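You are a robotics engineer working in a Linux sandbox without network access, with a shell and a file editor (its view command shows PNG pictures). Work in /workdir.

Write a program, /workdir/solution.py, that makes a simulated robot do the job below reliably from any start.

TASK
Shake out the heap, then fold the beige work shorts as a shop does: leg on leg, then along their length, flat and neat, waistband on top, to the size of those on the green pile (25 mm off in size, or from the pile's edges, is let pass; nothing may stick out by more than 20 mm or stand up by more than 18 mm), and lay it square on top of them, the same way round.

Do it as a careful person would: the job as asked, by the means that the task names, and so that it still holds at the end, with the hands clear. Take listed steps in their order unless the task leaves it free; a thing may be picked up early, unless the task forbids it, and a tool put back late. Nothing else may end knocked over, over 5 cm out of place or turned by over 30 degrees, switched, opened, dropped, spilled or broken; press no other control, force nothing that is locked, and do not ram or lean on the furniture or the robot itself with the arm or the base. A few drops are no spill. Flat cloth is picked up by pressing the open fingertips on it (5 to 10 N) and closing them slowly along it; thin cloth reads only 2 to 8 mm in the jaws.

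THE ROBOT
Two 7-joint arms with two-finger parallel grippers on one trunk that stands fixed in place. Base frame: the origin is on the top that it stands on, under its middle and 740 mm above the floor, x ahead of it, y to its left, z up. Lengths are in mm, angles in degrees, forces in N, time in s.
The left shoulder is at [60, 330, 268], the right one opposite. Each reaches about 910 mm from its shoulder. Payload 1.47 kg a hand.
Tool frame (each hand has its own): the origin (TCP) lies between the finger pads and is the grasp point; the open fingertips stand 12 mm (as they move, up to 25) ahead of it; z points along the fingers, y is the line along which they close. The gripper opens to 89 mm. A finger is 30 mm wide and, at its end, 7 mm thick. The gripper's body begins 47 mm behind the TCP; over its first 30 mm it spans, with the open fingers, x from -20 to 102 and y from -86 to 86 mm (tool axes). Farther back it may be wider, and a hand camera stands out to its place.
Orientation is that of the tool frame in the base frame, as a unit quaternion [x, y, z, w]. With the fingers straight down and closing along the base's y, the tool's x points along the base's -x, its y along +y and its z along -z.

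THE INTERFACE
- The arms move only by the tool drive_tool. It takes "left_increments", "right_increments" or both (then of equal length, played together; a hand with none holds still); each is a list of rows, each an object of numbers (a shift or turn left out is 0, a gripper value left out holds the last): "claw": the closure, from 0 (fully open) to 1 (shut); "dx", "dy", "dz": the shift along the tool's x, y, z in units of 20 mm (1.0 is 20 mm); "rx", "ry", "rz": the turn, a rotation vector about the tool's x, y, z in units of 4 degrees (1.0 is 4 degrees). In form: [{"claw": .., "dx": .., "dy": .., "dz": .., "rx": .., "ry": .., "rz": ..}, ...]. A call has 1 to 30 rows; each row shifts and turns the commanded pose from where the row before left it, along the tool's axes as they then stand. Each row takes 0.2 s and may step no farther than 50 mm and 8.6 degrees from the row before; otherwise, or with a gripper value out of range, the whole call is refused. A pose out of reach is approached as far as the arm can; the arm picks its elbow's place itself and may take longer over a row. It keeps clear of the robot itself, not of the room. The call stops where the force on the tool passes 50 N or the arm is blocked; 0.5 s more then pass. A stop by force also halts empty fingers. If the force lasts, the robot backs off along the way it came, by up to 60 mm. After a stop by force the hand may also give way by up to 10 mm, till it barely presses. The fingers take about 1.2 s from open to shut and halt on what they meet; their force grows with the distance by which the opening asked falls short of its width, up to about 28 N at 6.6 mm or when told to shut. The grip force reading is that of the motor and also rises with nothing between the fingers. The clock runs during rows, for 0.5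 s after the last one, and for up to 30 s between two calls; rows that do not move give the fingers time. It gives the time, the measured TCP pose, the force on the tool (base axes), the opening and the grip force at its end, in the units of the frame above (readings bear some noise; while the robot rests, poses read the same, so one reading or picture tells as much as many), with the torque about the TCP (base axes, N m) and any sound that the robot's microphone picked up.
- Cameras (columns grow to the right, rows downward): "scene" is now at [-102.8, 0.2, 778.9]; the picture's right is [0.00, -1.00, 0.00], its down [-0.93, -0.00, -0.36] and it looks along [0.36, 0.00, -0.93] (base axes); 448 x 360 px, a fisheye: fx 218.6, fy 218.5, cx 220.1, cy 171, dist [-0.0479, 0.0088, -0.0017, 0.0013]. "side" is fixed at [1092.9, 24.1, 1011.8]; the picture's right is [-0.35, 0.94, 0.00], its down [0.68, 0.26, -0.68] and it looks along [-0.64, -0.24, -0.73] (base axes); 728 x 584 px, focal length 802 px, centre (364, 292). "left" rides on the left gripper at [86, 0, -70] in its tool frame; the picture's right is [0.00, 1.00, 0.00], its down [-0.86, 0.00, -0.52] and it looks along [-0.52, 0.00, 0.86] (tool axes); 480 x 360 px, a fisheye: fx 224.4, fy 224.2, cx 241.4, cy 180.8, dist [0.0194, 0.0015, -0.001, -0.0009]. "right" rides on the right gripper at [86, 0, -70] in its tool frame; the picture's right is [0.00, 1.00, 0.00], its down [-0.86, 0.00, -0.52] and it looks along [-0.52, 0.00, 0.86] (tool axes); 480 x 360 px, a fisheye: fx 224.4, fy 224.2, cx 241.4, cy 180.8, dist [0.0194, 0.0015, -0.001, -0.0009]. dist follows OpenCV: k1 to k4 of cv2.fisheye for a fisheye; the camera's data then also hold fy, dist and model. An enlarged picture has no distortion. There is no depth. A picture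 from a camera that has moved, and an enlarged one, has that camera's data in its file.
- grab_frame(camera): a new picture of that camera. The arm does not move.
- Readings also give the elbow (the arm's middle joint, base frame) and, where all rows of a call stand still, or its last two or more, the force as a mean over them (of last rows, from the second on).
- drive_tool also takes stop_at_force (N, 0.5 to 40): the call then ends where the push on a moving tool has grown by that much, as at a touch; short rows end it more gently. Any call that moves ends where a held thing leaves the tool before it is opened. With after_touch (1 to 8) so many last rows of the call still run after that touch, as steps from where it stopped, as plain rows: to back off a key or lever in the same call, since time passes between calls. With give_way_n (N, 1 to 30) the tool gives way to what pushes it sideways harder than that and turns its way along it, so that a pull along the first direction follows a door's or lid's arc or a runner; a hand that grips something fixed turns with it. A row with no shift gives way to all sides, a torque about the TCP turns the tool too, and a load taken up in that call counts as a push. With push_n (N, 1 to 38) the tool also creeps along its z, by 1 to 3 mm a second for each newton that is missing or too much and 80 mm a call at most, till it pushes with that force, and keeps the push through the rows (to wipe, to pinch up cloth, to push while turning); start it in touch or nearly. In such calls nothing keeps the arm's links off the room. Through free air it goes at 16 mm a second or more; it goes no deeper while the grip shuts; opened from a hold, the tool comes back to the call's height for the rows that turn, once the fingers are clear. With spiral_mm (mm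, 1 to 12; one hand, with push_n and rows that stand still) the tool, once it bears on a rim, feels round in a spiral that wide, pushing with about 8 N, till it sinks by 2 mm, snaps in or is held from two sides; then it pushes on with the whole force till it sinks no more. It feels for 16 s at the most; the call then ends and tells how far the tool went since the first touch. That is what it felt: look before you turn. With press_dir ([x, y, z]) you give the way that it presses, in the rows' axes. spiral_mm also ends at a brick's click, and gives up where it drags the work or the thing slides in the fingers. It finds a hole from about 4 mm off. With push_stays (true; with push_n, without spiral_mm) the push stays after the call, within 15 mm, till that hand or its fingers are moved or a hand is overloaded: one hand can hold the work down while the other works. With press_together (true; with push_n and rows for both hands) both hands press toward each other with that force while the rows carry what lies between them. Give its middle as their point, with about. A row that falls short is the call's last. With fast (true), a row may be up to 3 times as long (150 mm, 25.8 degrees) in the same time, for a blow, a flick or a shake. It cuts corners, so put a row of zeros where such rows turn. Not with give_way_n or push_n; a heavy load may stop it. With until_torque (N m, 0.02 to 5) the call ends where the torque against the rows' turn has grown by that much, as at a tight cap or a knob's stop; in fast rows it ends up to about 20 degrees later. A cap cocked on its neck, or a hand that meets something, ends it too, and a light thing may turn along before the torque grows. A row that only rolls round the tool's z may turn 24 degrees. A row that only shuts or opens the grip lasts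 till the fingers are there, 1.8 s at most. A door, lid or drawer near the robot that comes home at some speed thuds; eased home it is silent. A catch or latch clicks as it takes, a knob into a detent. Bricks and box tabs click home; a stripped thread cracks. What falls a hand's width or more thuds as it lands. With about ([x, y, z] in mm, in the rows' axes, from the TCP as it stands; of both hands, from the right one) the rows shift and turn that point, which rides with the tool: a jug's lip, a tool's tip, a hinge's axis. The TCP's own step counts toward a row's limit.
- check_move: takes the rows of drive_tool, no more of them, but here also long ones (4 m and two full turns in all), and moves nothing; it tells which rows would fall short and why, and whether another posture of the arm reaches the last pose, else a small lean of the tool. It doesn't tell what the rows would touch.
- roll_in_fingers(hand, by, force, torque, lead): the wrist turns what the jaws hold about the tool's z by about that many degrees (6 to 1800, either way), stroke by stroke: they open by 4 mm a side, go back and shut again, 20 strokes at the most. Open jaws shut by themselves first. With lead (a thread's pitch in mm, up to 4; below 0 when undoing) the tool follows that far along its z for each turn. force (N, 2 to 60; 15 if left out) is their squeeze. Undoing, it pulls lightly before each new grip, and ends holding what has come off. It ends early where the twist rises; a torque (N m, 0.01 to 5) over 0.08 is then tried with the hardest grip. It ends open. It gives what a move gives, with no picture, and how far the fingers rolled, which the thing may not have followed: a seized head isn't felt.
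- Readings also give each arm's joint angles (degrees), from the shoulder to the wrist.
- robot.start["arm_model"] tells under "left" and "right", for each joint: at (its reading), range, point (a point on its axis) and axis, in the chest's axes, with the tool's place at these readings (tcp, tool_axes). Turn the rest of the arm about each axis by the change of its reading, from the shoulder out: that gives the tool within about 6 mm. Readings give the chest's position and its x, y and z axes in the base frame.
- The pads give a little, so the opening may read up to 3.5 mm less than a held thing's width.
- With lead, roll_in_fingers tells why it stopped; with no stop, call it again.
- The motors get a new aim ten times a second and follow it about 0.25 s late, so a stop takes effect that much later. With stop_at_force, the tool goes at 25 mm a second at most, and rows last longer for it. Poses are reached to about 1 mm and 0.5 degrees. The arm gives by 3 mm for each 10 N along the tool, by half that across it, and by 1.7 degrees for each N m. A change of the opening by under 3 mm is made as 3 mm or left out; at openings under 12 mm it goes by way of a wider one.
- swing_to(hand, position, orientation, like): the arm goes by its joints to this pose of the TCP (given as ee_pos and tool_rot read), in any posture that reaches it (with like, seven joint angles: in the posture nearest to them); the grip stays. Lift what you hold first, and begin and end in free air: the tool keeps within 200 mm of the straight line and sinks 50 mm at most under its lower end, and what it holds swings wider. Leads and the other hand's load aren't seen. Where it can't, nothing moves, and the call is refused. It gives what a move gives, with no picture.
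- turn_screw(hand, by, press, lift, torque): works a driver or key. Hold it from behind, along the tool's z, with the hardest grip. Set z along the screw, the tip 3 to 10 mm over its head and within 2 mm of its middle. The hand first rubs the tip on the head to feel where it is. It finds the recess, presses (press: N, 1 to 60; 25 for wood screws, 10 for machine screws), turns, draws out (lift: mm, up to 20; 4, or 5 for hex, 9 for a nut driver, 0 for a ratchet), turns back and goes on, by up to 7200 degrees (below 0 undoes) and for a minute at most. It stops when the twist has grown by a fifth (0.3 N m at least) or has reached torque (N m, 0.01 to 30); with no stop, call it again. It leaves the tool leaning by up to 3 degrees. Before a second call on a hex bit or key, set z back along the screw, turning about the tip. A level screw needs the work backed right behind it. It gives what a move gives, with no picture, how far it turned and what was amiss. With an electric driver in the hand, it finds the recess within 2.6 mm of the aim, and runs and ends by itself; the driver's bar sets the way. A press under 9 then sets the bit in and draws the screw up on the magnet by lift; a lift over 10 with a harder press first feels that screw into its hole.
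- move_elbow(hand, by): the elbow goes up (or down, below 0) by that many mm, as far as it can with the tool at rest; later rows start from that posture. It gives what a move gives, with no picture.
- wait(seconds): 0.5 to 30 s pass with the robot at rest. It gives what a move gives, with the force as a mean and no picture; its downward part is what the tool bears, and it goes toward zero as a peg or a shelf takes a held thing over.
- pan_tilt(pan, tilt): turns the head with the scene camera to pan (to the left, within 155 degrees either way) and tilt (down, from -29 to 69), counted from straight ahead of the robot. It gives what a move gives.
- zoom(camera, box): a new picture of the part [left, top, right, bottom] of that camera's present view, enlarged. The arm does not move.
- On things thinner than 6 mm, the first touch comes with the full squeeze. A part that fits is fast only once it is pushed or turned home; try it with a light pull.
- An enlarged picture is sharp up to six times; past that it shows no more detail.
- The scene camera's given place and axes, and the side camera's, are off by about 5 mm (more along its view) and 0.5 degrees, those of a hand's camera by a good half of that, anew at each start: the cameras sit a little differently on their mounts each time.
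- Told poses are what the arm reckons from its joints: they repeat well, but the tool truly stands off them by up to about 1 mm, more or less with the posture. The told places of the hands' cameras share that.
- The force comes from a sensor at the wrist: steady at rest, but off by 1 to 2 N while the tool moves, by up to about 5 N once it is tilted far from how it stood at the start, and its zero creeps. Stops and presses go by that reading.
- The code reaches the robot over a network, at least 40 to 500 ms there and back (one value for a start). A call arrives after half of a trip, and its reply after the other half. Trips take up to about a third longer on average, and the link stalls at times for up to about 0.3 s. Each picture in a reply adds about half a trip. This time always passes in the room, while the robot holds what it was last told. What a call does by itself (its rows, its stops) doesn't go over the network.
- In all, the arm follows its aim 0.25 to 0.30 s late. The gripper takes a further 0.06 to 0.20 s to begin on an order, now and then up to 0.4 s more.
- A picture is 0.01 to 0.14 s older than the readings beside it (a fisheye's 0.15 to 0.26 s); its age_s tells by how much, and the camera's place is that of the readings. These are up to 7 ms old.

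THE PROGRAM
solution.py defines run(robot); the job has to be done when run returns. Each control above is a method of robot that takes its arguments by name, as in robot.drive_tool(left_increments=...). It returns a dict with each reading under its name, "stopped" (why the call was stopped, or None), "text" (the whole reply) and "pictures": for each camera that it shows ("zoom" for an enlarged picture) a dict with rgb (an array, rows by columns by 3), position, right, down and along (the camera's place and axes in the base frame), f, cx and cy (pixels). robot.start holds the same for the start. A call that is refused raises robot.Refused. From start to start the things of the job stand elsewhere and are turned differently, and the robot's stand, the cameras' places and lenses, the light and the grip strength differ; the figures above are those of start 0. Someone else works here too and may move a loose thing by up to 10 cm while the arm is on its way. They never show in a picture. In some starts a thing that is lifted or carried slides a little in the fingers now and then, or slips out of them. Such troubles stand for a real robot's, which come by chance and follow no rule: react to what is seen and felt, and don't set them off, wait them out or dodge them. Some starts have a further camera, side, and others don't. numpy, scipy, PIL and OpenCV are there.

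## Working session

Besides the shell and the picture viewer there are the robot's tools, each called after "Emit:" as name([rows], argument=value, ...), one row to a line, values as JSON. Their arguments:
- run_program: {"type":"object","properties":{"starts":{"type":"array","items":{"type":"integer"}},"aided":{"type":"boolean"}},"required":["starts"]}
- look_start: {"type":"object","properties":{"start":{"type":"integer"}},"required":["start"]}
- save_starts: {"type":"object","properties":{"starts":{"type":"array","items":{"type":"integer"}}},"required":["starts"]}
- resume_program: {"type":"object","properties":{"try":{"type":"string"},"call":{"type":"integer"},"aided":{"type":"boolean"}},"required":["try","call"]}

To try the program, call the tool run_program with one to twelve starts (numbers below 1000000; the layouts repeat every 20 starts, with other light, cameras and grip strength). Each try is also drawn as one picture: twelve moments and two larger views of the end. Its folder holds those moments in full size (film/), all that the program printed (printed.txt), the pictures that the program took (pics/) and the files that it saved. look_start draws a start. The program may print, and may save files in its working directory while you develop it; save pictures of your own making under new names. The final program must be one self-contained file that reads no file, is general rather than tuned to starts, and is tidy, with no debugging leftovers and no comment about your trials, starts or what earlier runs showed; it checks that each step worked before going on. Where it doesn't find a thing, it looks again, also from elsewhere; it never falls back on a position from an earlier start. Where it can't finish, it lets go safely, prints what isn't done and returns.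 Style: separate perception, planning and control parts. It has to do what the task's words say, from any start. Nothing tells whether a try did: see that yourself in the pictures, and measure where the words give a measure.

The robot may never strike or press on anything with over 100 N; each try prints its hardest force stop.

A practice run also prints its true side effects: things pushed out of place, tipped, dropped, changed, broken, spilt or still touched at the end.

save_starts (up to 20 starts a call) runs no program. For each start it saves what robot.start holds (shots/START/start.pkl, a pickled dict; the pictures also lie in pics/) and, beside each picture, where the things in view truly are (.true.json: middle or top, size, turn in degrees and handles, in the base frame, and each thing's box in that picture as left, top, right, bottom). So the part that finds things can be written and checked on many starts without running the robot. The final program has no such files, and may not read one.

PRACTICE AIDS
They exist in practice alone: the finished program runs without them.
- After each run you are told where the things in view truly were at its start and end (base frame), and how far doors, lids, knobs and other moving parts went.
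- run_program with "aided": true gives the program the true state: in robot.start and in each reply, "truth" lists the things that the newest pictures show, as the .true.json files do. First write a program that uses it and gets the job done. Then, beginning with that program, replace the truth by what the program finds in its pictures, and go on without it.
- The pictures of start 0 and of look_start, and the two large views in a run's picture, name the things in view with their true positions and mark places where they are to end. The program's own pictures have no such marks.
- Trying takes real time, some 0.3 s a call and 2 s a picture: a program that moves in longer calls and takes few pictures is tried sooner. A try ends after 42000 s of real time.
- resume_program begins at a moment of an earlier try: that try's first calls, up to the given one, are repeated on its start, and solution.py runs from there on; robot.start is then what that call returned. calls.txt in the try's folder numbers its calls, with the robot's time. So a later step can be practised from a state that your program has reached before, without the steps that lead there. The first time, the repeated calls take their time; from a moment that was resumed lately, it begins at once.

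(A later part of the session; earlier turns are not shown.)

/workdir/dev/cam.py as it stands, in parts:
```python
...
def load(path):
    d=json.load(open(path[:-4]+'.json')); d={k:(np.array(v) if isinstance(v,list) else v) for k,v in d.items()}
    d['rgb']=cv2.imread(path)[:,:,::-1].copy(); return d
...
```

```bash
cd /workdir; sed -n 290,560p dev/d_job.py
```

```text
        """Lifts and shakes the shorts with one hand and lays them down behind it. It holds on to an end of the waistband."""
        arms, hand = self.arms, grip.hand
        ways = trail_path(grip, arms.pose(hand), self.edge, self.pile)
        self.tried, self.ends, self.hold, self.spreads = [ways[-1][:2]], {}, ways[-1][:2], 0
        log('trail', hand, *([grip.camera, grip.turn()] if isinstance(grip, EndGrip) else []))
        if isinstance(grip, EndGrip):
            grip.trails += 1
        self.park(other(hand))
        arms.move({hand: ways[:1]})
        arms.make_room(hand, ways[1:], 25)
        arms.move({hand: ways[1:2]})
        trouble(self, 'hang', hand)  # debug
        arms.move({hand: [ways[1] - [0, 0, 70, 0, 0, 0], ways[1]] * 2}, step=100, fast=True)
        arms.move({hand: ways[2:3]})
        arms.call('wait', seconds=.5)
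        arms.move({hand: ways[3:]}, room=10)
        if not isinstance(grip, EndGrip):
            self.let_go([hand])

    def take_and_trail(self, grip):
        self.take([grip], {grip.hand: trail_path(grip, grip.above(TOUCH_Z), self.edge, self.pile)})
        self.trail(grip)

    def is_fresh(self, xy):
        """Whether these places are off the pile and have not been tried."""
        return np.all([self.pile.beyond(xy) > 15] + [np.linalg.norm(xy - place, axis=-1) > 45 for place in self.tried], 0)

    def ease(self, grip):
        """How well a hand gets at its grip, with the other hand parked. Fingers that lean out of the cloth pinch badly."""
        parked = self.arms.chains[other(grip.hand)].best_posture([PARK[other(grip.hand)]])[0]
        room, lean = self.arms.foresee(grip.hand, grip.approach(), parked)[1], grip.above(TOUCH_Z)[4:]
        return min(room, 35) - np.linalg.norm(lean) - 6 * max(0, -lean @ grip.spot.inward)

    def easiest(self, kind, spot):
        """This kind of grip with the hand that gets at the spot better, or None if neither does."""
        eases = {grip: self.ease(grip) for grip in (kind(hand, spot) for hand in HANDS[::1 if spot.tip[1] > -80 else -1])}
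        log('eases', spot.tip, [(grip.hand, round(grip.yaw), round(ease)) for grip, ease in eases.items()])
        return max(eases, key=eases.get) if max(eases.values()) > 0 else None

    def likely_ends(self, scene):
        """Gives, the likeliest first, the corners not yet tried that may be ends of the waistband."""
        corners = sorted(scene.corners, key=Corner.merit, reverse=True)
        just_left = [scene.corner_at(place) for place in self.ends.values() if corners]
        for corner in just_left + [corner for corner in corners if self.hold is None or corner.is_likely()]:
            if self.is_fresh(corner.tip):
                self.tried.append(corner.tip)
                yield corner

    def take_from_heap(self, scene):
        """Takes a likely end of the waistband, with the camera facing along the band, or fetches it for the hand of that side."""
        for corner in self.likely_ends(scene):
            own, helper = EndGrip(corner.hand(), corner, bearing(corner.band)), Grip(other(corner.hand()), corner)
            log('first', own.hand, own.xy, own.yaw, bearing(corner.inward), 'ease', self.ease(own), self.ease(helper))
            if self.ease(own) > 15:
                return self.take_and_trail(own)
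            if self.ease(helper) > -10:
                return self.fetch(helper, scene)
        self.hang_by_far_tip(scene)

    def take_one_end(self, scene):
        for corner in self.likely_ends(scene):
            if grip := self.easiest(EndGrip, corner):
                return self.take_and_trail(grip)
        self.hang_by_far_tip(scene)

    def fetch(self, grip, scene):
        ways = {grip.hand: fetching_path(grip, scene.points.mean(0))}
        self.take([grip], ways)
        self.arms.move(ways, step=30)
        self.tried, self.ends = [], {grip.hand: self.arms.tip(grip.hand)}
        self.let_go([grip.hand])

    def hang_by_far_tip(self, scene):
        """Trails the shorts by the place farthest from the last hold. From a hem, an end of the waistband hangs low."""
        distances = np.linalg.norm(scene.rim - (BASE['right'] if self.hold is None else self.hold), axis=1)
        for _ in range(8):
            tip = Corner(scene.rim, np.argmax(distances * self.is_fresh(scene.rim) * (scene.rim[:, 0] < self.edge - 40)))
            self.tried.append(tip.tip)
            log('far tip')
            if grip := self.easiest(partial(Grip, bite=PLEAT), tip):
                return self.take_and_trail(grip)
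        self.tried = []
        self.pull_out(scene, (350, 0), 0)

    def pull_out(self, scene, near, level):
        """Takes the shorts by a tuft well inside their outline, and trails them over the table."""
        hand = 'left' if scene.points[:, 1].mean() > 0 else 'right'
        log('pull_out', hand)
        self.take_and_trail(Grip(hand, scene.thick_spot(near), TUFT, level=level))

    def take_other_end(self, scene):
        """Takes the waistband's far end and spreads the shorts. If it is hidden, they are trailed again another way round."""
        anchor, holder = self.anchor, self.arms.tip(self.anchor.hand)
        merit = partial(far_end_merit, holder=holder, scene=scene, trails=anchor.trails)
        corner = max((corner for corner in scene.corners if self.is_fresh(corner.tip)), key=merit, default=None)
        log('far ends', np.array([merit(corner) for corner in scene.corners]))
        if corner is None or merit(corner) < -3:
            mistaken = any(corner.is_sure() and np.linalg.norm(corner.tip - holder) > WAIST + 40 for corner in scene.corners)
            if not mistaken and anchor.trails < len(TURNS[anchor.camera]):
                return self.trail(anchor)
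            self.let_go([anchor.hand])
            return self.take_one_end(scene)
        self.tried.append(corner.tip)
        corner.band = unit(holder - corner.tip)
        log('second', corner.tip, np.linalg.norm(corner.tip - holder))
        self.take_and_spread([anchor, EndGrip(other(anchor.hand), corner, bearing(-corner.band))])

    def take_and_spread(self, grips):
        """Spreads the shorts by these two grips. If they turn out not to be the waistband's ends, one of them trails on."""
        spread, new = Spread(self.edge, self.pile, grips), [grip for grip in grips if grip.hand not in self.arms.holding]
        self.take(new, {grip.hand: [grip.above(200), *spread.preview[grip.hand]] for grip in new})
        if self.stretches_as_waistband(spread):
            return self.shake_and_lay(spread)
        kept, dropped = grips if grips[0].trails < 3 else grips[::-1]
        self.arms.move(spread.ways(spread.hang, np.clip(self.arms.span() - 60, 190, 300)))
        self.let_go([dropped.hand])
        self.trail(kept)

    def stretches_as_waistband(self, spread):
        """Lifts the shorts with both hands and feels whether there is a waist's width of cloth between them."""
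        arms = self.arms
        arms.move({hand: [reach(hand, arms.tip(hand), 200, arms.pose(hand)[3])] for hand in HANDS})
        arms.move(spread.ways(spread.hang, np.clip(arms.span() - 10, 190, 320)))
        for hand in HANDS:
            arms.make_room(hand, spread.preview[hand], 15)
        span = self.stretch(heading(90), TENSION, WAIST + 35)
        log('span', span - 3)
        return WAIST - 50 < span < WAIST + 20

    def shake_and_lay(self, spread):
        arms, span = self.arms, self.arms.span() - 3
        self.spreads += 1
        for grip in arms.holding.values():
            grip.trails = 0
        arms.move(spread.ways(spread.hang, span - 10))
        trouble(self, 'spread')  # debug
        arms.move(spread.ways(spread.shake, span - 10), step=120, fast=True)
        arms.move(spread.ways(spread.draw, span), step=35)
        self.ends = {hand: arms.tip(hand) for hand in HANDS}
        self.tried, self.hold = [], np.mean(list(self.ends.values()), 0)
        self.let_go()

    def shake_out(self):
        """One step toward shorts that lie flat. Gives their lay once they do."""
        scene = self.survey()
        if self.pile is None:
            self.find_pile(GRID[largest(scene.colours['green'])])
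        if self.anchor:
            return self.take_other_end(scene)
        if np.mean(self.pile.beyond(scene.points) < 0) > .25:
            return self.pull_out(self.look_at_packet(), self.pile.frame.place(0, 150), PILE_TOP + 15)
        if len(self.ends) == 2 and scene.corners:
            lay = Lay(scene, self.ends)
            if lay.is_flat():
                return lay
            if not lay.is_wide():
                self.ends = {}
            if lay.shows_waist() and self.spreads < 2:
                return self.take_and_spread([EndGrip(hand, lay.corners[hand], 90) for hand in HANDS[::-1]])
        return self.take_from_heap(scene) if self.hold is None else self.take_one_end(scene)

    # Folding

    def fold_leg_on_leg(self, lay):
        """Turns the right half over onto the left one. Gives the halved shorts as they then lie."""
        frame = lay.frame
        along = min(420, frame.local(np.array([self.edge - 30, frame.origin[1] - 270]))[0])
        grips = [Grip('right', frame.edge_spot(lay.scene.rim, along, -1)), EndGrip('left', lay.corners['right'])]
        ways = {grip.hand: turning_path(grip, frame, {'left': 0, 'right': 25}[grip.hand]) for grip in grips}
        log('F1')
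        self.arms.stretched = {'right'}
        self.take(grips, ways)
        self.ends = {}
        trouble(self, 'F1', ways=ways)  # debug
        self.arms.move(ways, step=30)
        self.let_go()
        self.find_pile(self.pile.points)
        halved, _ = self.look('right', [frame.place(210, 150), *LOOKOUTS], partial(Scene, level=18))
        note(self, halved, 'half')
        if lay.halving_error(halved) > 35:
            raise Setback('the legs do not lie on each other')
        return halved

    def fold_onto_pile(self, lay, halved):
        """Lifts the halved shorts by both ends of the second fold and draws the two hanging parts onto the pile."""
        arms, pile, grips = self.arms, self.pile, cross_fold_grips(lay, halved)
        lift = {grip.hand: lifting_path(grip, lay.frame, pile) for grip in grips}
        log('F2', [grip.spot.tip for grip in grips])
        arms.stretched = {'right'}
        self.take(grips, {hand: lift[hand] + laying_path(hand, pile, 200) for hand in HANDS})
        arms.move(lift, step=30)
        span = self.stretch(lay.frame.axes[1], 2.5, arms.span() + 200) - 4
        log('span', span)
        ways = {hand: laying_path(hand, pile, span) for hand in HANDS}
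        arms.move({hand: way[:1] for hand, way in ways.items()}, step=30)
        trouble(self, 'F2')  # debug
        arms.move({hand: way[1:] for hand, way in ways.items()}, step=25)
        self.let_go(z=220)

    def pat_flat(self, packet):
        rows = patting_rows(self.pile.frame, packet)
        self.arms.begin('left', [rows[0][0] + [0, 0, 100, 0, 0, 0], rows[0][-2], rows[-1][1]])
        self.arms.jaws({'left': 20})
        for row in rows:
            self.arms.move({'left': row[:1]})
            for first in range(0, len(row), 15):
                try:
                    self.arms.move({'left': row[first:first + 15]})
                except Setback:
                    log('HARD PAT')
                    self.arms.rise(['left'])
            if row is rows[2] or row is rows[5]: peek(self)  # debug
        self.arms.rise(['left'], 220)

    def checked_packet(self, most):
        """Looks at the shorts on the pile, and once more from elsewhere before it finds them badly laid."""
        for aside in (0, 90):
            packet = self.look_at_packet(aside)
            if packet.misfit <= most:
                return packet
        self.folded = False
        raise Setback(f'the folded shorts are {packet.misfit:.0f} mm off the edges or the size of the pile')

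    def advance(self):
        """Does the next step. True once the job is done."""
        if self.folded:
            self.pat_flat(self.checked_packet(28))
            return bool(self.checked_packet(25))
        if lay := self.shake_out():
            self.fold_onto_pile(lay, self.fold_leg_on_leg(lay))
            self.folded = True
        return False

    def work(self, steps=60, seconds=1400):
        """Gives what went wrong last, or None once the job is done."""
        failure, setbacks = 'the shorts do not come to lie flat', 0
        for _ in range(steps):
            if self.arms.state['clock'] > seconds and not self.folded or setbacks > 8:
                break
            try:
                if setbacks:
                    self.recover(keep=setbacks < 3)
                if self.advance():
                    return None
                setbacks = 0
            except Setback as setback:
                log('SETBACK', setback)
                failure, setbacks = str(setback), setbacks + 1
                if setbacks > 1:
                    self.ends.pop('left', None)
                elif not isinstance(setback, Miss):
                    self.tried = self.tried[:-1]
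        return failure

    def clear_away(self):
        for step in (self.recover, partial(self.recover, keep=False), *(partial(self.park, hand) for hand in HANDS)):
            with suppress(Setback):
                step()


def run(robot):
    job = Job(robot)
    failure = job.work()
    job.clear_away()
    if failure:
        print(f'Not done: the shorts do not lie folded on the pile; {failure}.')
```

```bash
cd /workdir; cat dev/b_see.py
```

```text
# ---------------------------------------------------------------- perception

WAIST, HIPS, PILE_TOP = 378., 515., 32.
ORIGIN = np.array([40., -500.])
GRID = np.stack(np.meshgrid(np.arange(760.), np.arange(1260.), indexing='ij'), -1) + ORIGIN
TINTS = {'table': (-.25, .22), 'beige': (.17, -.39), 'green': (-.18, -.3), 'grey': (0, -.02), 'yellow': (.2, -1.5),
         'wood': (.55, -.45)}


def camera_axes(picture):
    return np.array([picture['right'], picture['down'], picture['along']])


def project(picture, xy, z):
    points = np.concatenate([xy, np.full_like(xy[..., :1], z)], -1)
    q = (points - picture['position']) @ camera_axes(picture).T
    if picture.get('model') == 'fisheye':
        radius = np.hypot(q[..., 0], q[..., 1]) + 1e-9
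        angle = np.arctan2(radius, q[..., 2])
        scale = angle * np.polyval([*picture['dist'][::-1], 1], angle ** 2) / radius
    else:
        scale = 1 / np.maximum(q[..., 2], 1e-3)
    return np.stack([picture['cx'] + picture['f'] * scale * q[..., 0],
                     picture['cy'] + picture.get('fy', picture['f']) * scale * q[..., 1]], -1)


def plan_view(pictures, z):
    """The pictures laid on the level z, 1 mm a pixel; later ones cover earlier ones. The gripper's body is left out."""
    view = np.zeros((*GRID.shape[:2], 3), np.float32)
    best = np.full(GRID.shape[:2], -1.)
    for i, picture in enumerate(pictures):
        uv = project(picture, GRID, z).astype(np.float32)
        rows, columns = picture['rgb'].shape[:2] * np.array([.85 if picture.get('model') == 'fisheye' else 1, 1])
        inside = np.minimum(np.minimum(uv[..., 0], columns - 1 - uv[..., 0]), np.minimum(uv[..., 1], rows - 1 - uv[..., 1]))
        rank = np.where(inside > 1, inside + 1000 * (i > 0), -1)
        warped = cv2.remap(picture['rgb'], uv[..., 0], uv[..., 1], cv2.INTER_CUBIC)
        view[rank > best] = warped[rank > best]
        best = np.maximum(best, rank)
    return view


def at(image, xy):
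    """The image's values at these places of the table."""
    index = np.moveaxis(np.asarray(xy) - ORIGIN, -1, 0)
    return ndi.map_coordinates(np.asarray(image, np.float32), index, order=1, mode='nearest')


def sort_colours(view):
    """A mask for each tint, after taking out the colour cast by the blue table. Pale is what bright light makes of beige."""
    smooth = cv2.GaussianBlur(view, (0, 0), 1.2)
    tint = np.log((smooth[..., [0, 2]] + 4) / (smooth[..., 1:2] + 4))
    lit = view.max(-1) > 22
    table = lit & (tint[..., 1] - tint[..., 0] > .25)
    if table.sum() > 5000:
        tint -= np.clip(np.median(tint[table], 0) - TINTS['table'], -.15, .15) * .7
    weight = np.array([1.5, 1], np.float32)
    nearest = np.argmin([np.linalg.norm((tint - np.float32(t)) * weight, axis=-1) for t in TINTS.values()], 0)
    red, green, blue = np.moveaxis(smooth, -1, 0)
    warmth = np.where(red > 220, 16, np.maximum(16, 1.1 * (red - green)))
    pale = (red > 165) & (red > green - 4) & (green > blue + warmth) & (blue > .6 * red)
    return {'pale': pale} | {name: lit & (nearest == i) & (~pale | (name == 'beige')) for i, name in enumerate(TINTS)}


def disc(radius):
    return cv2.getStructuringElement(cv2.MORPH_ELLIPSE, (2 * radius + 1,) * 2)


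def solid(mask, radius):
    """The mask without its specks and threads."""
    return cv2.morphologyEx(mask.astype(np.uint8), cv2.MORPH_OPEN, disc(radius))


def around(mask, radius):
    return cv2.dilate(solid(mask, 4), disc(radius)) > 0


def largest(mask, within=True):
    mask = cv2.morphologyEx(solid(mask, 3), cv2.MORPH_CLOSE, disc(2))
    labels, count = ndi.label(mask)
    if count == 0:
        return mask > 0
    sizes = ndi.sum(mask & within, labels, np.arange(1, count + 1))
    return ndi.binary_fill_holes(labels == 1 + np.argmax(sizes))


def far_edge(table):
    """How far ahead the table's top ends."""
    band = (GRID[0, :, 1] > -440) & (GRID[0, :, 1] < 400)
    share = table[:, band].mean(1)
    return GRID[np.flatnonzero(ndi.minimum_filter1d(share, 5) > .1).max(initial=0), 0, 0] + 3


def outline(mask):
    """The mask's rim in steps of 1 mm, counter-clockwise."""
    rim = max(cv2.findContours(mask.astype(np.uint8), cv2.RETR_EXTERNAL, cv2.CHAIN_APPROX_NONE)[0], key=len)
    rim = ndi.gaussian_filter1d(rim[:, 0, ::-1] + ORIGIN, 2, axis=0, mode='wrap')
    if np.sum(rim[:, 0] * np.roll(rim[:, 1], -1) - rim[:, 1] * np.roll(rim[:, 0], -1)) < 0:
        rim = rim[::-1]
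    rim = np.vstack([rim, rim[:1]])
    along = np.r_[0, np.cumsum(np.linalg.norm(np.diff(rim, axis=0), axis=1))]
    return np.stack([np.interp(np.arange(along[-1]), along, rim[:, k]) for k in (0, 1)], -1)


class Spot:
    """A place on the outline, and the way from it into the cloth."""

    def __init__(self, tip, inward):
        self.tip, self.inward = tip, inward


class Corner(Spot):
    def __init__(self, rim, index):
        near, far = ([rim[(index + sense * np.arange(*span)) % len(rim)] for sense in (1, -1)] for span in ((5, 17), (6, 32)))
        self.edges = [unit(arm[-4:].mean(0) - arm[:4].mean(0)) for arm in near]
        self.angle = np.degrees(np.arccos(np.clip(self.edges[0] @ self.edges[1], -1, 1)))
        inward = unit(unit(far[0].mean(0) - rim[index]) + unit(far[1].mean(0) - rim[index]))
        super().__init__(rim[index] - 2 * inward, inward)
        self.stitches, self.band = 0., left_of(inward)

    def examine(self, picture):
        """Finds out from an enlargement whether the waistband ends here, and on which side it runs."""
        light = np.log(picture['rgb'].mean(-1, dtype=np.float32) + 8)
        strengths = [self.stitching(picture, light, edge, sense) for edge, sense in zip(self.edges, (1, -1))]
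        self.stitches = max(strengths)
        self.band = left_of(self.inward) * (-1 if strengths[0] > strengths[1] else 1)

    def hand(self):
        """The hand on whose side this end of the waistband comes to lie without being turned over."""
        return 'right' if self.band @ left_of(self.inward) > 0 else 'left'

    def merit(self):
        """How much this looks like an end of the waistband."""
        return min(self.stitches, 30) - max(0, self.angle - 95)

    def is_likely(self):
        return self.stitches >= 15 and 75 <= self.angle <= 122

    def is_sure(self):
        return self.stitches >= 22 and 75 <= self.angle <= 106

    def stitching(self, picture, light, edge, sense):
        """Over how many mm the waistband's double line of stitches runs beside this edge."""
        along, across = np.meshgrid(np.arange(-6., 44), np.arange(24., 52, .5), indexing='ij')
        best = 0
        for skew in range(-24, 25, 4):
            way = heading(bearing(edge) + skew)
            uv = project(picture, self.tip + along[..., None] * way + across[..., None] * sense * left_of(way), 5)
            strip = ndi.gaussian_filter(ndi.map_coordinates(light, [uv[..., 1], uv[..., 0]], order=1), (3, 1))
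            for half in (4, 5, 6):
                outer, first, middle, second, inner = (strip[:, 12 + k * half:44 + k * half] for k in range(-2, 3))
                depth = np.minimum(np.minimum(outer, middle) - first, np.minimum(inner, middle) - second)
                depth = ndi.maximum_filter1d(depth, 3, axis=1)
                best = max(best, np.clip((depth - .004) / .02, 0, 1).sum(0).max())
        return best


def corners(rim):
    ahead, behind = unit(np.roll(rim, -18, 0) - rim), unit(rim - np.roll(rim, 18, 0))
    bend = np.degrees(np.arctan2(np.sum(left_of(behind) * ahead, 1), np.sum(ahead * behind, 1)))
    peaks = (bend > 35) & (bend == ndi.maximum_filter1d(bend, 41, mode='wrap'))
    return [Corner(rim, i) for i in np.flatnonzero(peaks)]


def box_round(picture, middle, radius):
    """The box in the picture that holds this much of the table round a place."""
    uv = project(picture, middle + radius * np.array([[1., 1], [1, -1], [-1, 1], [-1, -1]]), 5)
    rows, columns = picture['rgb'].shape[:2]
    low = np.clip(uv.min(0), 0, [columns - 30, rows - 30])
    return np.r_[low, np.clip(uv.max(0), low + 30, [columns, rows])].round().astype(int).tolist()


def tiles(picture, points, size=430):
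    """Boxes in the picture whose enlargements cover these places of the table."""
    low, high = points.min(0) - 25, points.max(0) + 25
    cuts = [np.linspace(a, b, 1 + int(np.ceil((b - a) / size))) for a, b in zip(low, high)]
    rows, columns = picture['rgb'].shape[:2]
    for xs in zip(cuts[0], cuts[0][1:]):
        for ys in zip(cuts[1], cuts[1][1:]):
            uv = project(picture, np.array([[x, y] for x in xs for y in ys]), 5)
            box = np.clip([uv.min(0) - 3, uv.max(0) + 3], 0, [columns, rows])
            if (box[1] - box[0]).min() > 20:
                yield box.ravel().round().astype(int).tolist()


def washed_out(view, beige, edge, hands):
    """Where the light turns the cloth white. The arms, which rise outward from their hands, are white too."""
    white = (view.min(-1) > 215) & (GRID[..., 0] < edge + 20) & (GRID[..., 1] > WALL_Y + 30) & (GRID[..., 0] > 140)
    for tip in hands:
        white &= (GRID - tip) @ unit(tip - [420, -80]) < -30
    return ndi.binary_propagation(white & around(beige, 18), mask=white & around(beige, 150))


class Scene:
    """The shorts, as one look from above shows them at that level, perhaps held by hands or expected near a place."""

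    def __init__(self, pictures, level=10, hands=(), near=None):
        self.view = plan_view(pictures, level)
        self.colours = sort_colours(self.view)
        self.edge = far_edge(self.colours['table'])
        beige = self.colours['beige'] | self.colours['pale'] & (GRID[..., 0] < self.edge)
        beige = (beige | washed_out(self.view, beige, self.edge, hands)) & ~around(self.colours['yellow'], 12)
        self.cloth = largest(beige, GRID[..., 0] < self.edge - 10 if near is None else np.linalg.norm(GRID - near, axis=-1) < 90)
        self.points = GRID[self.cloth]
        if len(self.points) < 10000:
            raise Setback('the shorts are not in sight')
        self.rim = outline(self.cloth)
        self.corners = corners(self.rim)

    def corner_at(self, place):
        return min(self.corners, key=lambda corner: np.linalg.norm(corner.tip - place), default=None)

    def near_side(self, holder):
        """The way across the shorts that trail from this place, toward the robot."""
        across = left_of(unit(self.points.mean(0) - holder))
        return -across * np.sign(across[0])

    def thick_spot(self, near):
        """The spot on the outline, near this place, that has plenty of cloth behind it."""
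        depth = ndi.distance_transform_edt(self.cloth)
        inner = GRID[depth >= min(45, depth.max())]
        middle = inner[np.argmin(np.linalg.norm(inner - near, axis=1))]
        tip = self.rim[np.argmin(np.linalg.norm(self.rim - middle, axis=1))]
        return Spot(tip, unit(middle - tip))


class Frame:
    """Axes on the table: along the shorts from the waist to the hems, and across them to the left."""

    def __init__(self, origin, angle):
        self.origin, self.angle = origin, angle
        self.axes = np.array([heading(angle), heading(angle + 90)])

    def local(self, xy):
        return (xy - self.origin) @ self.axes.T

    def place(self, along, across):
        return self.origin + np.array([along, across]) @ self.axes

    def sides(self, rim, stations):
        """How far to the left the outline's right and left edges are, at these distances from the waist."""
        local = self.local(rim)
        cuts = [local[np.abs(local[:, 0] - along) < 2, 1] for along in stations]
        return np.array([(cut.min(), cut.max()) if len(cut) else (0, 0) for cut in cuts]).T

    def extent(self, rim):
        """The outline's near, right, far and left bounds."""
        return np.percentile(self.local(rim), [1, 99], axis=0).ravel()

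    def edge_spot(self, rim, along, side):
        """The place on the outline's left (1) or right (-1) edge, so far from the waist."""
        before, here, after = self.sides(rim, (along - 15, along, along + 15))[int(side > 0)]
        edge = unit(self.place(along + 15, after) - self.place(along - 15, before))
        return Spot(self.place(along, here), -side * left_of(edge))


def square_to_right_edge(rim):
    """The frame of folded shorts: at their near end, on their straight right edge."""
    counts = []
    for angle in np.arange(-30, 30.1, .5):
        across = rim @ heading(angle + 90)
        counts.append((np.clip(1 - (across - np.percentile(across, 3)) / 6, 0, 1).sum(), angle))
    angle = max(counts)[1]
    local = Frame(np.zeros(2), angle).local(rim)
    right = np.percentile(local[:, 1], 8)
    near = np.percentile(local[(local[:, 1] > right + 25) & (local[:, 1] < right + 150), 0], 20)
    return Frame(Frame(np.zeros(2), angle).place(near, right), angle)


class Pile:
    def __init__(self, pictures):
        self.view = plan_view(pictures, PILE_TOP)
        green = largest(sort_colours(self.view)['green'])
        if green.sum() < 30000:
            raise Setback('the green pile is not in sight')
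        self.points, self.rim = GRID[green], outline(green)
        self.frame = square_to_right_edge(self.rim)
        self.extent = self.frame.extent(self.rim)

    def beyond(self, xy):
        """How far these places are outside the pile's bounds."""
        local = self.frame.local(xy)
        return np.maximum(self.extent[:2] - local, local - self.extent[2:]).max(-1)


class Packet(Scene):
    """The folded shorts on the pile."""

    def __init__(self, pile, pictures):
        super().__init__(pictures, PILE_TOP + 15)
        self.extent = pile.frame.extent(self.rim)
        errors = self.extent - pile.extent
        strayed = pile.beyond(GRID[largest(self.colours['green'])]).max(initial=0)
        self.misfit = max(*np.abs(errors), *np.abs(errors[2:] - errors[:2]), strayed)
        self.errors = np.r_[errors, strayed]  # debug


def mirror_frame(scene, left, right):
    """The frame on the middle of the waist about which the outline is most alike, and how far its halves differ."""
    rim = scene.rim[scene.rim[:, 0] < scene.edge - 15][::3]
    distance = ndi.distance_transform_edt(scene.cloth) + ndi.distance_transform_edt(~scene.cloth)
    options = []
    for turn in np.arange(-6, 6.1, .5):
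        angle = bearing(left - right) - 90 + turn
        for shift in range(-12, 13, 2):
            frame = Frame((left + right) / 2 + shift * heading(angle + 90), angle)
            mirrored = frame.origin + (frame.local(rim) * [1, -1]) @ frame.axes
            misses = at(distance, mirrored) * (mirrored[:, 0] < scene.edge - 15)
            options.append((misses.mean(), np.percentile(misses, 95), frame))
    _, miss, frame = min(options, key=lambda option: option[0])
    return frame, miss


class Lay:
    """The shorts as they lie after being drawn onto the table by the waistband, whose ends were let go at these places."""

    def __init__(self, scene, ends):
        self.scene = scene
        self.corners = {hand: scene.corner_at(ends[hand]) for hand in HANDS}
        left, right = (self.corners[hand].tip for hand in HANDS)
        self.corners['left'].band, self.corners['right'].band = unit(right - left), unit(left - right)
        self.waist = np.linalg.norm(left - right)
        self.frame, self.lopsided = mirror_frame(scene, left, right)
        self.hips = np.ptp(self.frame.sides(scene.rim, [250]))
        log('lay', left, right, self.waist, self.frame.origin, self.frame.angle, self.lopsided, self.hips)

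    def shows_waist(self):
        return WAIST - 45 < self.waist < WAIST + 25

    def is_wide(self):
        return self.shows_waist() and self.hips > HIPS - 20

    def is_flat(self):
        return self.is_wide() and self.lopsided < 14

    def halving_error(self, halved):
        """How far the outline of the halved shorts is from that of this lay's left half."""
        length = min(440, self.frame.local(np.array([self.scene.edge - 25, self.frame.origin[1] + 140]))[0])
        stations = np.arange(40, length, 20)
        right, left = self.frame.sides(halved.rim, stations)
        wanted = self.frame.sides(self.scene.rim, stations)[1]
        near = self.frame.extent(halved.rim)[0]
        log('half right', right.round(), 'left', (left - wanted).round(), 'near', near)
        return max(np.abs(left - wanted).max(), -right.min(), np.abs(right[stations < 240]).max(), -near)
```

```bash
cd /workdir; cat dev/z_debug.py; echo ------; cat dev/x_exp.py; echo ------; cat dev/x_r.py; nproc; free -g
```

```text
import time, pickle, os
T0=time.time(); LOG=open('log.txt','w'); np.set_printoptions(precision=1,suppress=True,linewidth=250)
START=int(os.getcwd().split('start')[-1]) if 'start' in os.getcwd() else 0
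BUDGET=[650]
def log(*a): print(*a,file=LOG,flush=True)
class Out(BaseException): pass
_call=Arms.call
def call(self,name,**k):
    try: st=_call(self,name,**k)
    except Refusal as e: log('REFUSED',name,k.get('hand'),np.round(k.get('position',0)),np.round(k.get('like',0)),e); raise
    log('t=%.1f r=%.0f %s'%(self.state['clock'],time.time()-T0,name[:5]),*['%s%s F%s w%.1f g%.0f m%.0f'%(h[0].upper(),np.round(self.pose(h)).astype(int).tolist(),self.read(h,'contact_force'),self.read(h,'width'),self.read(h,'grasp_force'),self.chains[h].room(self.read(h,'joint angles'))) for h in HANDS],(st or '')[:100],'|',*[self.read(h,'joint angles').round().astype(int).tolist() for h in HANDS],'gap %.0f'%gap(*[self.chains[h].body(self.read(h,'joint angles')) for h in HANDS]))
    return st
Arms.call=call
def truth(rep,name='beige'):
    t=[t for t in rep.get('truth',[]) or [] if name in t['name']]
    return max(t,key=lambda k:k['centre'][2]) if t else None
LAST={}
def _enlarge(self,hand,box):
    rep=self.robot.zoom(camera=hand,box=box)
    for n in ('beige','green'):
        if truth(rep,n): LAST[n]=truth(rep,n)
    return rep['pictures']['zoom']
Job.enlarge=_enlarge
def brief(t):
    if t: log('   own',np.array(t['own_corners']).astype(int).tolist(),'neck',t['neck'],'open',t['lies_open'],'top',t['top_z'],'corners',np.array(t['corners']).astype(int).tolist())
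    return t
NS=[0]
def keep(view,info=None):
    NS[0]+=1; cv2.imwrite('view%02d.png'%NS[0],np.clip(view,0,255).astype(np.uint8)[::-1,::-1,::-1]); pickle.dump(info,open('view%02d.pkl'%NS[0],'wb'))
def note(job,sc,tag):
    t=LAST.pop('beige',None); p=job.pile
    keep(sc.view,dict(t=t,V=tag,edge=job.edge,green=LAST.get('green'),pile=p and p.rim,frame=p and (p.frame.origin,p.frame.angle),corners=[dict(c.__dict__) for c in sc.corners]))
    def lab(c):
        if not t: return ''
        d=np.linalg.norm(np.array(t['own_corners'])[:,:2]-c.tip,axis=1); return 'hhAB'[d.argmin()] if d.min()<26 else '-'
    log('VIEW',NS[0],tag,'t=%.0f'%job.arms.state['clock'],*(['%s%s w%.0f a%.0f'%(lab(c),c.tip.round().astype(int),c.stitches,c.angle) for c in sc.corners] if tag=='survey' else [])); brief(t)
    if tag=='survey' and job.arms.state['clock']>BUDGET[0]: raise Out()
def peek(job,box=None):
    brief(truth(job.robot.zoom(camera='scene',box=box) if box else job.robot.grab_frame(camera='left')))
_run=run
def run(robot):
    if 'arm_model' not in robot.start: robot.start['arm_model']=pickle.load(open('/workdir/shots/3/start.pkl','rb'))['arm_model']
    vary()
    try: _run(robot)
    except Out: log('OUT OF BUDGET')
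------
PLAN={}
def vary():
    PLAN.update({101:{'post':1,'pull':1},112:{'post':1},105:{'post':1,'pull':1},107:{'post':1,'pull':1},110:{'respread':1,'post':1},
      108:{'hang':1},113:{'hang':1},102:{'hang':1},114:{'spread':'left'},116:{'spread':'right'},106:{'F1':'right'},109:{'F2':'left'}}.get(START,{}))
    BUDGET[0]=620
    log('VARY',PLAN)
def trouble(job,stage,hand=None,ways=None):
    if stage not in PLAN: return
    who=PLAN.pop(stage); hand=hand or who; a=job.arms
    if ways: a.move({h:w[:2] for h,w in ways.items()},step=30)
    log('DROP',stage,hand); a.jaws({hand:25}); a.call('wait',seconds=.5); a.jaws({hand:0}); a.check_hold()
_flat=Lay.is_flat
Lay.is_flat=lambda s:_flat(s) and not PLAN.pop('respread',0)
_shake=Job.shake_out
def shake_out(job):
    lay=_shake(job)
    if lay:
        log('FLAT t=%.0f'%job.arms.state['clock'])
        if job.arms.state['clock']>420: raise Out()
    return lay
Job.shake_out=shake_out
def side_look(job):
    job.park('left'); job.robot.pan_tilt(pan=30,tilt=60); rep=job.robot.grab_frame(camera='scene'); brief(truth(rep))
    for cam,p in (('scene',rep['pictures']['scene']),('side',job.robot.start['pictures'].get('side'))):
        if p: brief(truth(job.robot.zoom(camera=cam,box=box_round(p,job.pile.points.mean(0),200))))
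_adv=Job.advance
def advance(job):
    done=_adv(job)
    if done:
        log('DONE t=%.0f'%job.arms.state['clock'])
        if PLAN.pop('post',0):
            side_look(job); job.arms.call('wait',seconds=10); log('AFTER WAIT'); p=job.look_at_packet()
            if START in (112,110):
                job.pat_flat(p); log('SECOND PAT'); job.look_at_packet()
        if PLAN.pop('pull',0): job.folded=False; return False
    return done
Job.advance=advance
------
def vary(): pass
def trouble(*a,**k): pass
import glob
def resume(robot):
    job=Job(robot); f=[f for f in sorted(glob.glob('/workdir/runs/037_start%d/view*.pkl'%START)) if pickle.load(open(f,'rb'))['V']=='half'][-1]; i=pickle.load(open(f,'rb'))
    p=job.pile=Pile.__new__(Pile); p.frame=Frame(*i['frame']); p.rim=p.points=i['pile']; p.extent=p.frame.extent(p.rim); job.edge=i['edge']
    return job,job.arms,p.frame
NP=[0]
def snap(job,hand,box,tag):
    rep=job.robot.zoom(camera=hand,box=box); p=rep['pictures']['zoom']; NP[0]+=1; cv2.imwrite('snap%02d_%s.png'%(NP[0],tag),p['rgb'][...,::-1]); t=truth(rep); log('SNAP',tag,t and t['top_z']); return p
def hands(job,tag):
    for h in HANDS: snap(job,h,[110,110,370,330],tag+h[0])
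def side(job):
    a=job.arms; F=job.pile.frame; job.park('left'); P=lambda z:pose(F.place(140,-230),z,F.angle-90,55*F.axes[1])
    a.begin('right',[P(190),P(115)]); a.jaws({'right':89}); a.move({'right':[P(115)]})
    p=snap(job,'right',[130,130,350,210],'raw'); S=np.arange(-30,310,.5); Z=np.arange(110,0,-.5)
    uv=np.array([project(p,F.origin+np.stack([S,0*S+120],-1)@F.axes,z) for z in Z],np.float32); im=cv2.remap(p['rgb'],uv[...,0],uv[...,1],cv2.INTER_CUBIC)[...,::-1].copy()
    for z in (32,50,66): im[int((110-z)*2),::6]=(0,0,255)
    cv2.imwrite('snap%02d_side.png'%NP[0],im); log('cam',p['position']); a.move({'right':[P(220)]}); job.park('right')
def _run(robot):
    job,a,F=resume(robot); pile=job.pile; a.holding={h:None for h in HANDS}; a.stretched={'right'}; span=a.span()
    hands(job,'carry')
    ways={h:laying_path(h,pile,span)[1:-1]+laying_path(h,pile,span-8)[-1:] for h in HANDS}
    a.move(ways,step=25); hands(job,'laid')
    a.forget(HANDS); a.jaws({h:a.read(h,'width')+14 for h in HANDS}); hands(job,'open')
    a.move({h:[laying_path(h,pile,span+70)[-1],laying_path(h,pile,span+90)[-1]+[0,0,40,0,0,0]] for h in HANDS},step=10); hands(job,'wiped')
    job.let_go(z=220)
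    p=job.look_at_packet(); side(job); job.pat_flat(p); job.look_at_packet(); side(job)
2
               total        used        free      shared  buff/cache   available
Mem:               3           0           3           0           0           3
Swap:              0           0           0
```

```bash
cd /workdir; python3 -c "
import pickle,glob
f=sorted(glob.glob('runs/039_start114/view*.pkl'))[-1]
i=pickle.load(open(f,'rb')); print(i['t']); print(i['green'])
"; cat dev/x_p.py; echo -----; cat dev/x_p2.py; echo ----; cat tmp/t_f2.py; ls runs | tail -60 | tr '\n' ' '
```

```text
{'name': 'beige work shorts', 'centre': [431.0, 443.0, 43.0], 'corners': [[568.0, 345.0, 51.0], [544.0, 574.0, 49.0], [324.0, 589.0, 27.0], [299.0, 310.0, 44.0]], 'top_z': 70.0, 'own_corners': [[381.0, 587.0, 34.0], [324.0, 589.0, 27.0], [350.0, 502.0, 41.0], [290.0, 475.0, 42.0]], 'lies_open': 0.31, 'neck': [301.0, 322.0, 34.0]}
None
def setup(robot):
    if 'arm_model' not in robot.start:
        S=pickle.load(open('/workdir/shots/3/start.pkl','rb')); robot.start['arm_model']=S['arm_model']; log('borrowed model')
    return Job(robot)
def side(job,robot,F):
    a=job.arms
    a.begin('right',[pose(F.place(200,-130),105,10,(15,80))]); a.jaws({'right':85}); rep=robot.grab_frame(camera='right'); brief(rep); w=rep['pictures']['right']
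    uv=np.vstack([project(w,np.array([F.place(s,c) for s in (-20,290) for c in (0,290)]),z) for z in (0,90)])
    robot.zoom(camera='right',box=np.r_[np.maximum(uv.min(0),0),np.minimum(uv.max(0),[480,360])].astype(int).tolist())
def press(job,robot,h,xy,f,yaw=0):
    a=job.arms
    a.move({h:[reach(h,xy,125,yaw)]}); a.move({h:[reach(h,xy,95,yaw)]})
    a.call('drive_tool',push_n=f,**{h+'_increments':[{'claw':1.}]*10})
    a.call('wait',seconds=1)
    a.move({h:[a.pose(h)+[0,0,1,0,0,0]]}) if 0 else None
    try: a.move({h:[reach(h,xy,135,yaw)]})
    except Setback: a.move({h:[reach(h,xy,125,yaw)]})
    brief(robot.grab_frame(camera=h))
def run(robot):
    job=setup(robot); a=job.arms; F=Frame(np.array([333.5,313.5]),1.)
    job.park('left'); side(job,robot,F); job.park('right')
    a.begin('left',[reach('left',F.place(230,30),160,90)]); a.jaws({'left':0})
    for s,c in ((245,15),(248,55),(248,95),(246,135),(243,175),(238,215),(232,250)): log('press',s,c); press(job,robot,'left',F.place(s,c),25,90)
    job.park('left'); side(job,robot,F)
-----
def vary(): pass
def _run(robot):
    job=Job(robot); a=job.arms; i=pickle.load(open('/workdir/runs/031_start7/view06.pkl','rb')); F=Frame(*i['frame'])
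    n=[0]
    def side():
        a.begin('left',[PARK['left']])
        a.begin('right',[pose(F.place(140,-230),190,-90,(0,55))]); a.jaws({'right':89}); a.move({'right':[pose(F.place(140,-230),130,-90,(0,55))]})
        rep=robot.zoom(camera='right',box=[110,110,370,230]); p=rep['pictures']['zoom']; n[0]+=1
        pickle.dump(p,open('side%d.pkl'%n[0],'wb')); cv2.imwrite('side%d.png'%n[0],p['rgb'][...,::-1]); log('SIDE'); brief(truth(rep))
        a.move({'right':[pose(F.place(140,-230),220,-90,(0,55))]}); job.park('right')
    def top():
        t=truth(robot.grab_frame(camera='left')); log('TOP',t and t['top_z'])
    def pats(row,z=23):
        P=lambda xy,h: reach('left',xy,PILE_TOP+h,F.angle)
        a.move({'left':[P(row[0],65)]})
        for k in range(0,len(row),3):
            a.move({'left':[P(xy,h) for xy in row[k:k+3] for h in (62,z,z,z,62)]},step=45,planned=True)
        top()
    side()
    a.begin('left',[reach('left',F.place(250,30),200,F.angle),reach('left',F.place(250,280),55,F.angle),reach('left',F.place(20,30),55,F.angle)]); a.jaws({'left':20})
    for j,(al,w) in enumerate([(258,255),(232,255),(204,250),(176,240),(146,230),(116,215),(86,205),(56,190),(28,175)]):
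        row=[F.place(al,c) for c in np.linspace(25,w-8,5 if w>215 else 4)]; log('ROW',al)
        pats(row[::1 if j%2==0 else -1])
    a.rise(['left'],220); side()
----
import re,glob,os,time
for R in sorted(glob.glob('runs/0*_start*')):
    try: L=open(R+'/log.txt').read().split('\n')
    except: continue
    i=next((k for k,l in enumerate(L) if l.startswith('F2')),None)
    if i is None: continue
    ws=None; tops=[]; miss=0; span=None; F=None; prev=None; conf=[]
    for l in L[i:]:
        if l.startswith('MISS') and not span: miss+=1
        if l.startswith('confirm') and not span: conf.append(re.findall(r'\[[^\]]*\]',l)[-1])
        if l.startswith('span') and not span: span=float(l.split()[1]); ws=re.findall(r' w([\d.]+)',prev)
        if l.startswith('t='):
            m=re.findall(r'[LR](\[[^\]]*\]) F(\[[^\]]*\]) w([\d.]+)',l)
            if span and not F and len(m)==2 and eval(m[0][0])[2]<90: F=[(eval(k[0])[2],k[1]) for k in m]
            prev=l
        m=re.search(r' top ([\d.]+)',l)
        if m and span: tops.append(int(float(m.group(1))))
    src=open(R+'/solution.py').read(); g=re.findall(r"Grip\('right', edges\['right'\][^)]*\)",src)
    print(R[5:],'w',ws,'miss',miss,'span',span and round(span),'tops',tops[:6],F,g[-1][28:] if g else '')
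033_start23 033_start29 033_start32 033_start33 033_start35 033_start37 033_start38 033_start39 033_start41 033_start55 034_start40 034_start42 034_start43 034_start44 034_start45 034_start47 034_start48 034_start49 034_start51 034_start52 034_start57 034_start58 035_start60 035_start62 035_start64 035_start65 035_start66 035_start67 035_start68 035_start70 035_start71 035_start72 035_start73 035_start79 036_start100 036_start104 036_start80 036_start84 036_start85 036_start86 036_start87 036_start88 036_start90 036_start93 036_start94 036_start96 037_start101 037_start102 037_start105 037_start106 037_start107 037_start108 037_start109 037_start110 037_start112 037_start113 037_start114 037_start116 038_start102 039_start114 
```

```bash
cd /workdir; python3 tmp/t_f2.py; cat dev/e.py
```

```text
019_start4 w None miss 0 span None tops [] None 
020_start10 w None miss 0 span None tops [] None 
025_start10 w None miss 0 span None tops [] None 
026_start10 w None miss 0 span None tops [] None , Bite(32., 10., 10., 5.)
027_start10 w None miss 0 span None tops [] None , Bite(32., 10., 10., 5.)
028_start10 w None miss 0 span None tops [] None , Bite(32., 10., 10., 5.)
031_start0 w ['4.8', '4.0'] miss 0 span 202 tops [351, 77] [(73, '[-0.5  0.   0.8]'), (75, '[-0.4  1.4  0.4]')] , SCOOP)
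031_start1 w ['4.3', '4.3'] miss 0 span 203 tops [351, 74, 70, 70, 70, 69] [(72, '[-1.4 -0.4  1.7]'), (74, '[-1.6  1.2  2.4]')] , SCOOP)
031_start10 w ['6.2', '3.5'] miss 0 span 203 tops [353, 79] [(73, '[0.4 0.5 0.1]'), (74, '[-0.1  0.   0.1]')] , SCOOP)
031_start4 w ['6.8', '4.0'] miss 0 span 199 tops [345, 76, 65, 65, 64, 60] [(73, '[-0.6  0.2  1.1]'), (75, '[-1.   0.6  0.8]')] , SCOOP)
031_start5 w ['3.1', '3.6'] miss 0 span 201 tops [353, 84] [(72, '[ 0.6 -0.1  0.4]'), (74, '[-1.3 -0.3  2. ]')] , SCOOP)
031_start7 w ['6.0', '4.4'] miss 0 span 195 tops [352, 82, 68, 68, 68, 68] [(74, '[-1.1 -1.   1. ]'), (74, '[-1.2  0.8  1.5]')] , SCOOP)
031_start8 w ['5.3', '3.7'] miss 0 span 202 tops [350, 77, 71, 71, 71, 64] [(73, '[-0.8  0.2 -0.1]'), (70, '[-0.6 -0.7  0.6]')] , SCOOP)
033_start22 w ['4.0', '4.0'] miss 0 span 216 tops [79, 77, 67, 67] [(71, '[ 0.5 -0.2 -0.2]'), (73, '[-0.5  0.   1.1]')] , SCOOP)
033_start23 w ['4.0', '2.4'] miss 1 span 218 tops [79, 73, 64, 60] [(72, '[-0.7  0.5  1.3]'), (73, '[-0.6 -0.2  1.9]')] , SCOOP)
033_start32 w ['4.1', '3.7'] miss 0 span 214 tops [77, 63, 61, 61] [(72, '[-0.7  0.5  0.6]'), (75, '[-0.1  0.3  0.5]')] , SCOOP)
033_start33 w ['4.8', '9.5'] miss 0 span 224 tops [79, 75, 65, 64] [(73, '[-0.7 -0.5  0.7]'), (73, '[-1.7  1.1  0.3]')] , SCOOP)
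033_start39 w ['3.6', '3.6'] miss 2 span 214 tops [77, 75, 68, 64] [(72, '[-0.9 -0.4  1.1]'), (74, '[-1.4  0.5  0.9]')] , SCOOP)
033_start41 w ['4.1', '3.3'] miss 0 span 209 tops [81, 68, 68, 69] [(73, '[-1.4 -2.1  1.1]'), (74, '[-0.7  1.3  1.5]')] , SCOOP)
034_start49 w ['3.5', '4.1'] miss 0 span 215 tops [66, 103, 60, 59, 57, 57] [(41, '[ 0.2 -0.2  0.7]'), (850, '[-0.2  0.9 -1.1]')] , SCOOP)
035_start73 w ['3.6', '3.6'] miss 0 span 218 tops [77, 65, 83, 83, 77, 70] [(41, '[ 0.4  0.2 -0.4]'), (850, '[-0.2 -0.2  0.3]')] , SCOOP)
035_start79 w ['4.1', '9.1'] miss 0 span 217 tops [86, 86, 86, 80, 65, 90] [(74, '[-1.1 -1.7  1.8]'), (73, '[-1.2  0.5  0.7]')] , SCOOP)
037_start101 w ['5.2', '8.0'] miss 0 span 219 tops [85, 78, 77, 69, 69, 69] [(73, '[-0.4 -0.4  1.3]'), (72, '[-0.7  0.9  0.8]')] , SCOOP)
037_start102 w ['4.0', '10.0'] miss 0 span 221 tops [79, 73, 72, 72] [(73, '[-0.8 -1.1  1.4]'), (73, '[-1.   1.1  0.5]')] , SCOOP)
037_start105 w ['4.4', '4.8'] miss 0 span 199 tops [77, 63, 64, 64, 64, 64] [(73, '[-0.6  0.1  1.2]'), (73, '[-1.5  0.3  1. ]')] , SCOOP)
037_start109 w ['3.6', '3.6'] miss 0 span 216 tops [80, 41, 64, 73, 24] [(40, '[ 0.4  0.3 -0.4]'), (46, '[ 0.2  1.1 -0.5]')] , SCOOP)
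037_start110 w ['3.6', '7.9'] miss 0 span 223 tops [86, 83, 78, 66, 66, 66] [(73, '[ 0.8 -0.6  0.6]'), (73, '[-1.1  0.8  0.8]')] , SCOOP)
037_start112 w ['3.8', '3.2'] miss 0 span 219 tops [72, 69, 63, 60, 60, 60] [(71, '[-0.7 -0.2  1. ]'), (73, '[-1.6  1.2  2. ]')] , SCOOP)
037_start113 w ['3.6', '2.4'] miss 0 span 232 tops [80, 76, 69, 63] [(72, '[-0.7 -0.3  1. ]'), (73, '[-0.2 -0.1  1.1]')] , SCOOP)
037_start114 w ['5.2', '2.3'] miss 1 span 212 tops [84, 75, 77, 79] [(73, '[-2.2 -2.   4.6]'), (73, '[-0.1  3.   1. ]')] , SCOOP)
037_start116 w ['6.1', '9.1'] miss 1 span 200 tops [80, 76, 75, 74] [(73, '[-2.6 -2.4  4.2]'), (74, '[-0.5  2.2  0.5]')] , SCOOP)
# e.py tag cols scale run... : views with that tag (last one), cropped round the pile or the lay
import sys; A=sys.argv[1:]; exec(open('/workdir/dev/v.py').read().split("if __name__")[0])
tag,cols,scale=A[0],int(A[1]),float(A[2]); ims=[]
for R in A[3:]:
    fs=[f for f in sorted(glob.glob(R+'/view*.png')) if pickle.load(open(f[:-3]+'pkl','rb'))['V']==tag.rstrip('1')]
    if not fs: continue
    f=fs[0 if tag[-1]=='1' else -1]; v,i=load(f); im=np.ascontiguousarray(v[::-1,::-1,::-1]).astype(np.uint8)
    for p in scene_of(v).rim[::2]: im[px(p)[::-1]]=(255,0,255)
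    if tag.startswith('packet'):
        for p in i['pile'][::5]: cv2.circle(im,px(p),1,(0,0,255),-1)
        x,y=px((i['pile'].min(0)+i['pile'].max(0))/2); im=im[y-180:y+190,x-190:x+190]
    else:
        x,y=px((440,100)); im=im[y-280:y+290,x-210:x+210]
    im=cv2.resize(im,None,fx=scale,fy=scale,interpolation=cv2.INTER_AREA)
    cv2.putText(im,R.split('start')[-1]+(' top %d'%i['t']['top_z'] if i['t'] else ''),(4,14),0,.5,(0,255,255),1); ims.append(im)
sheet(ims,cols)
```

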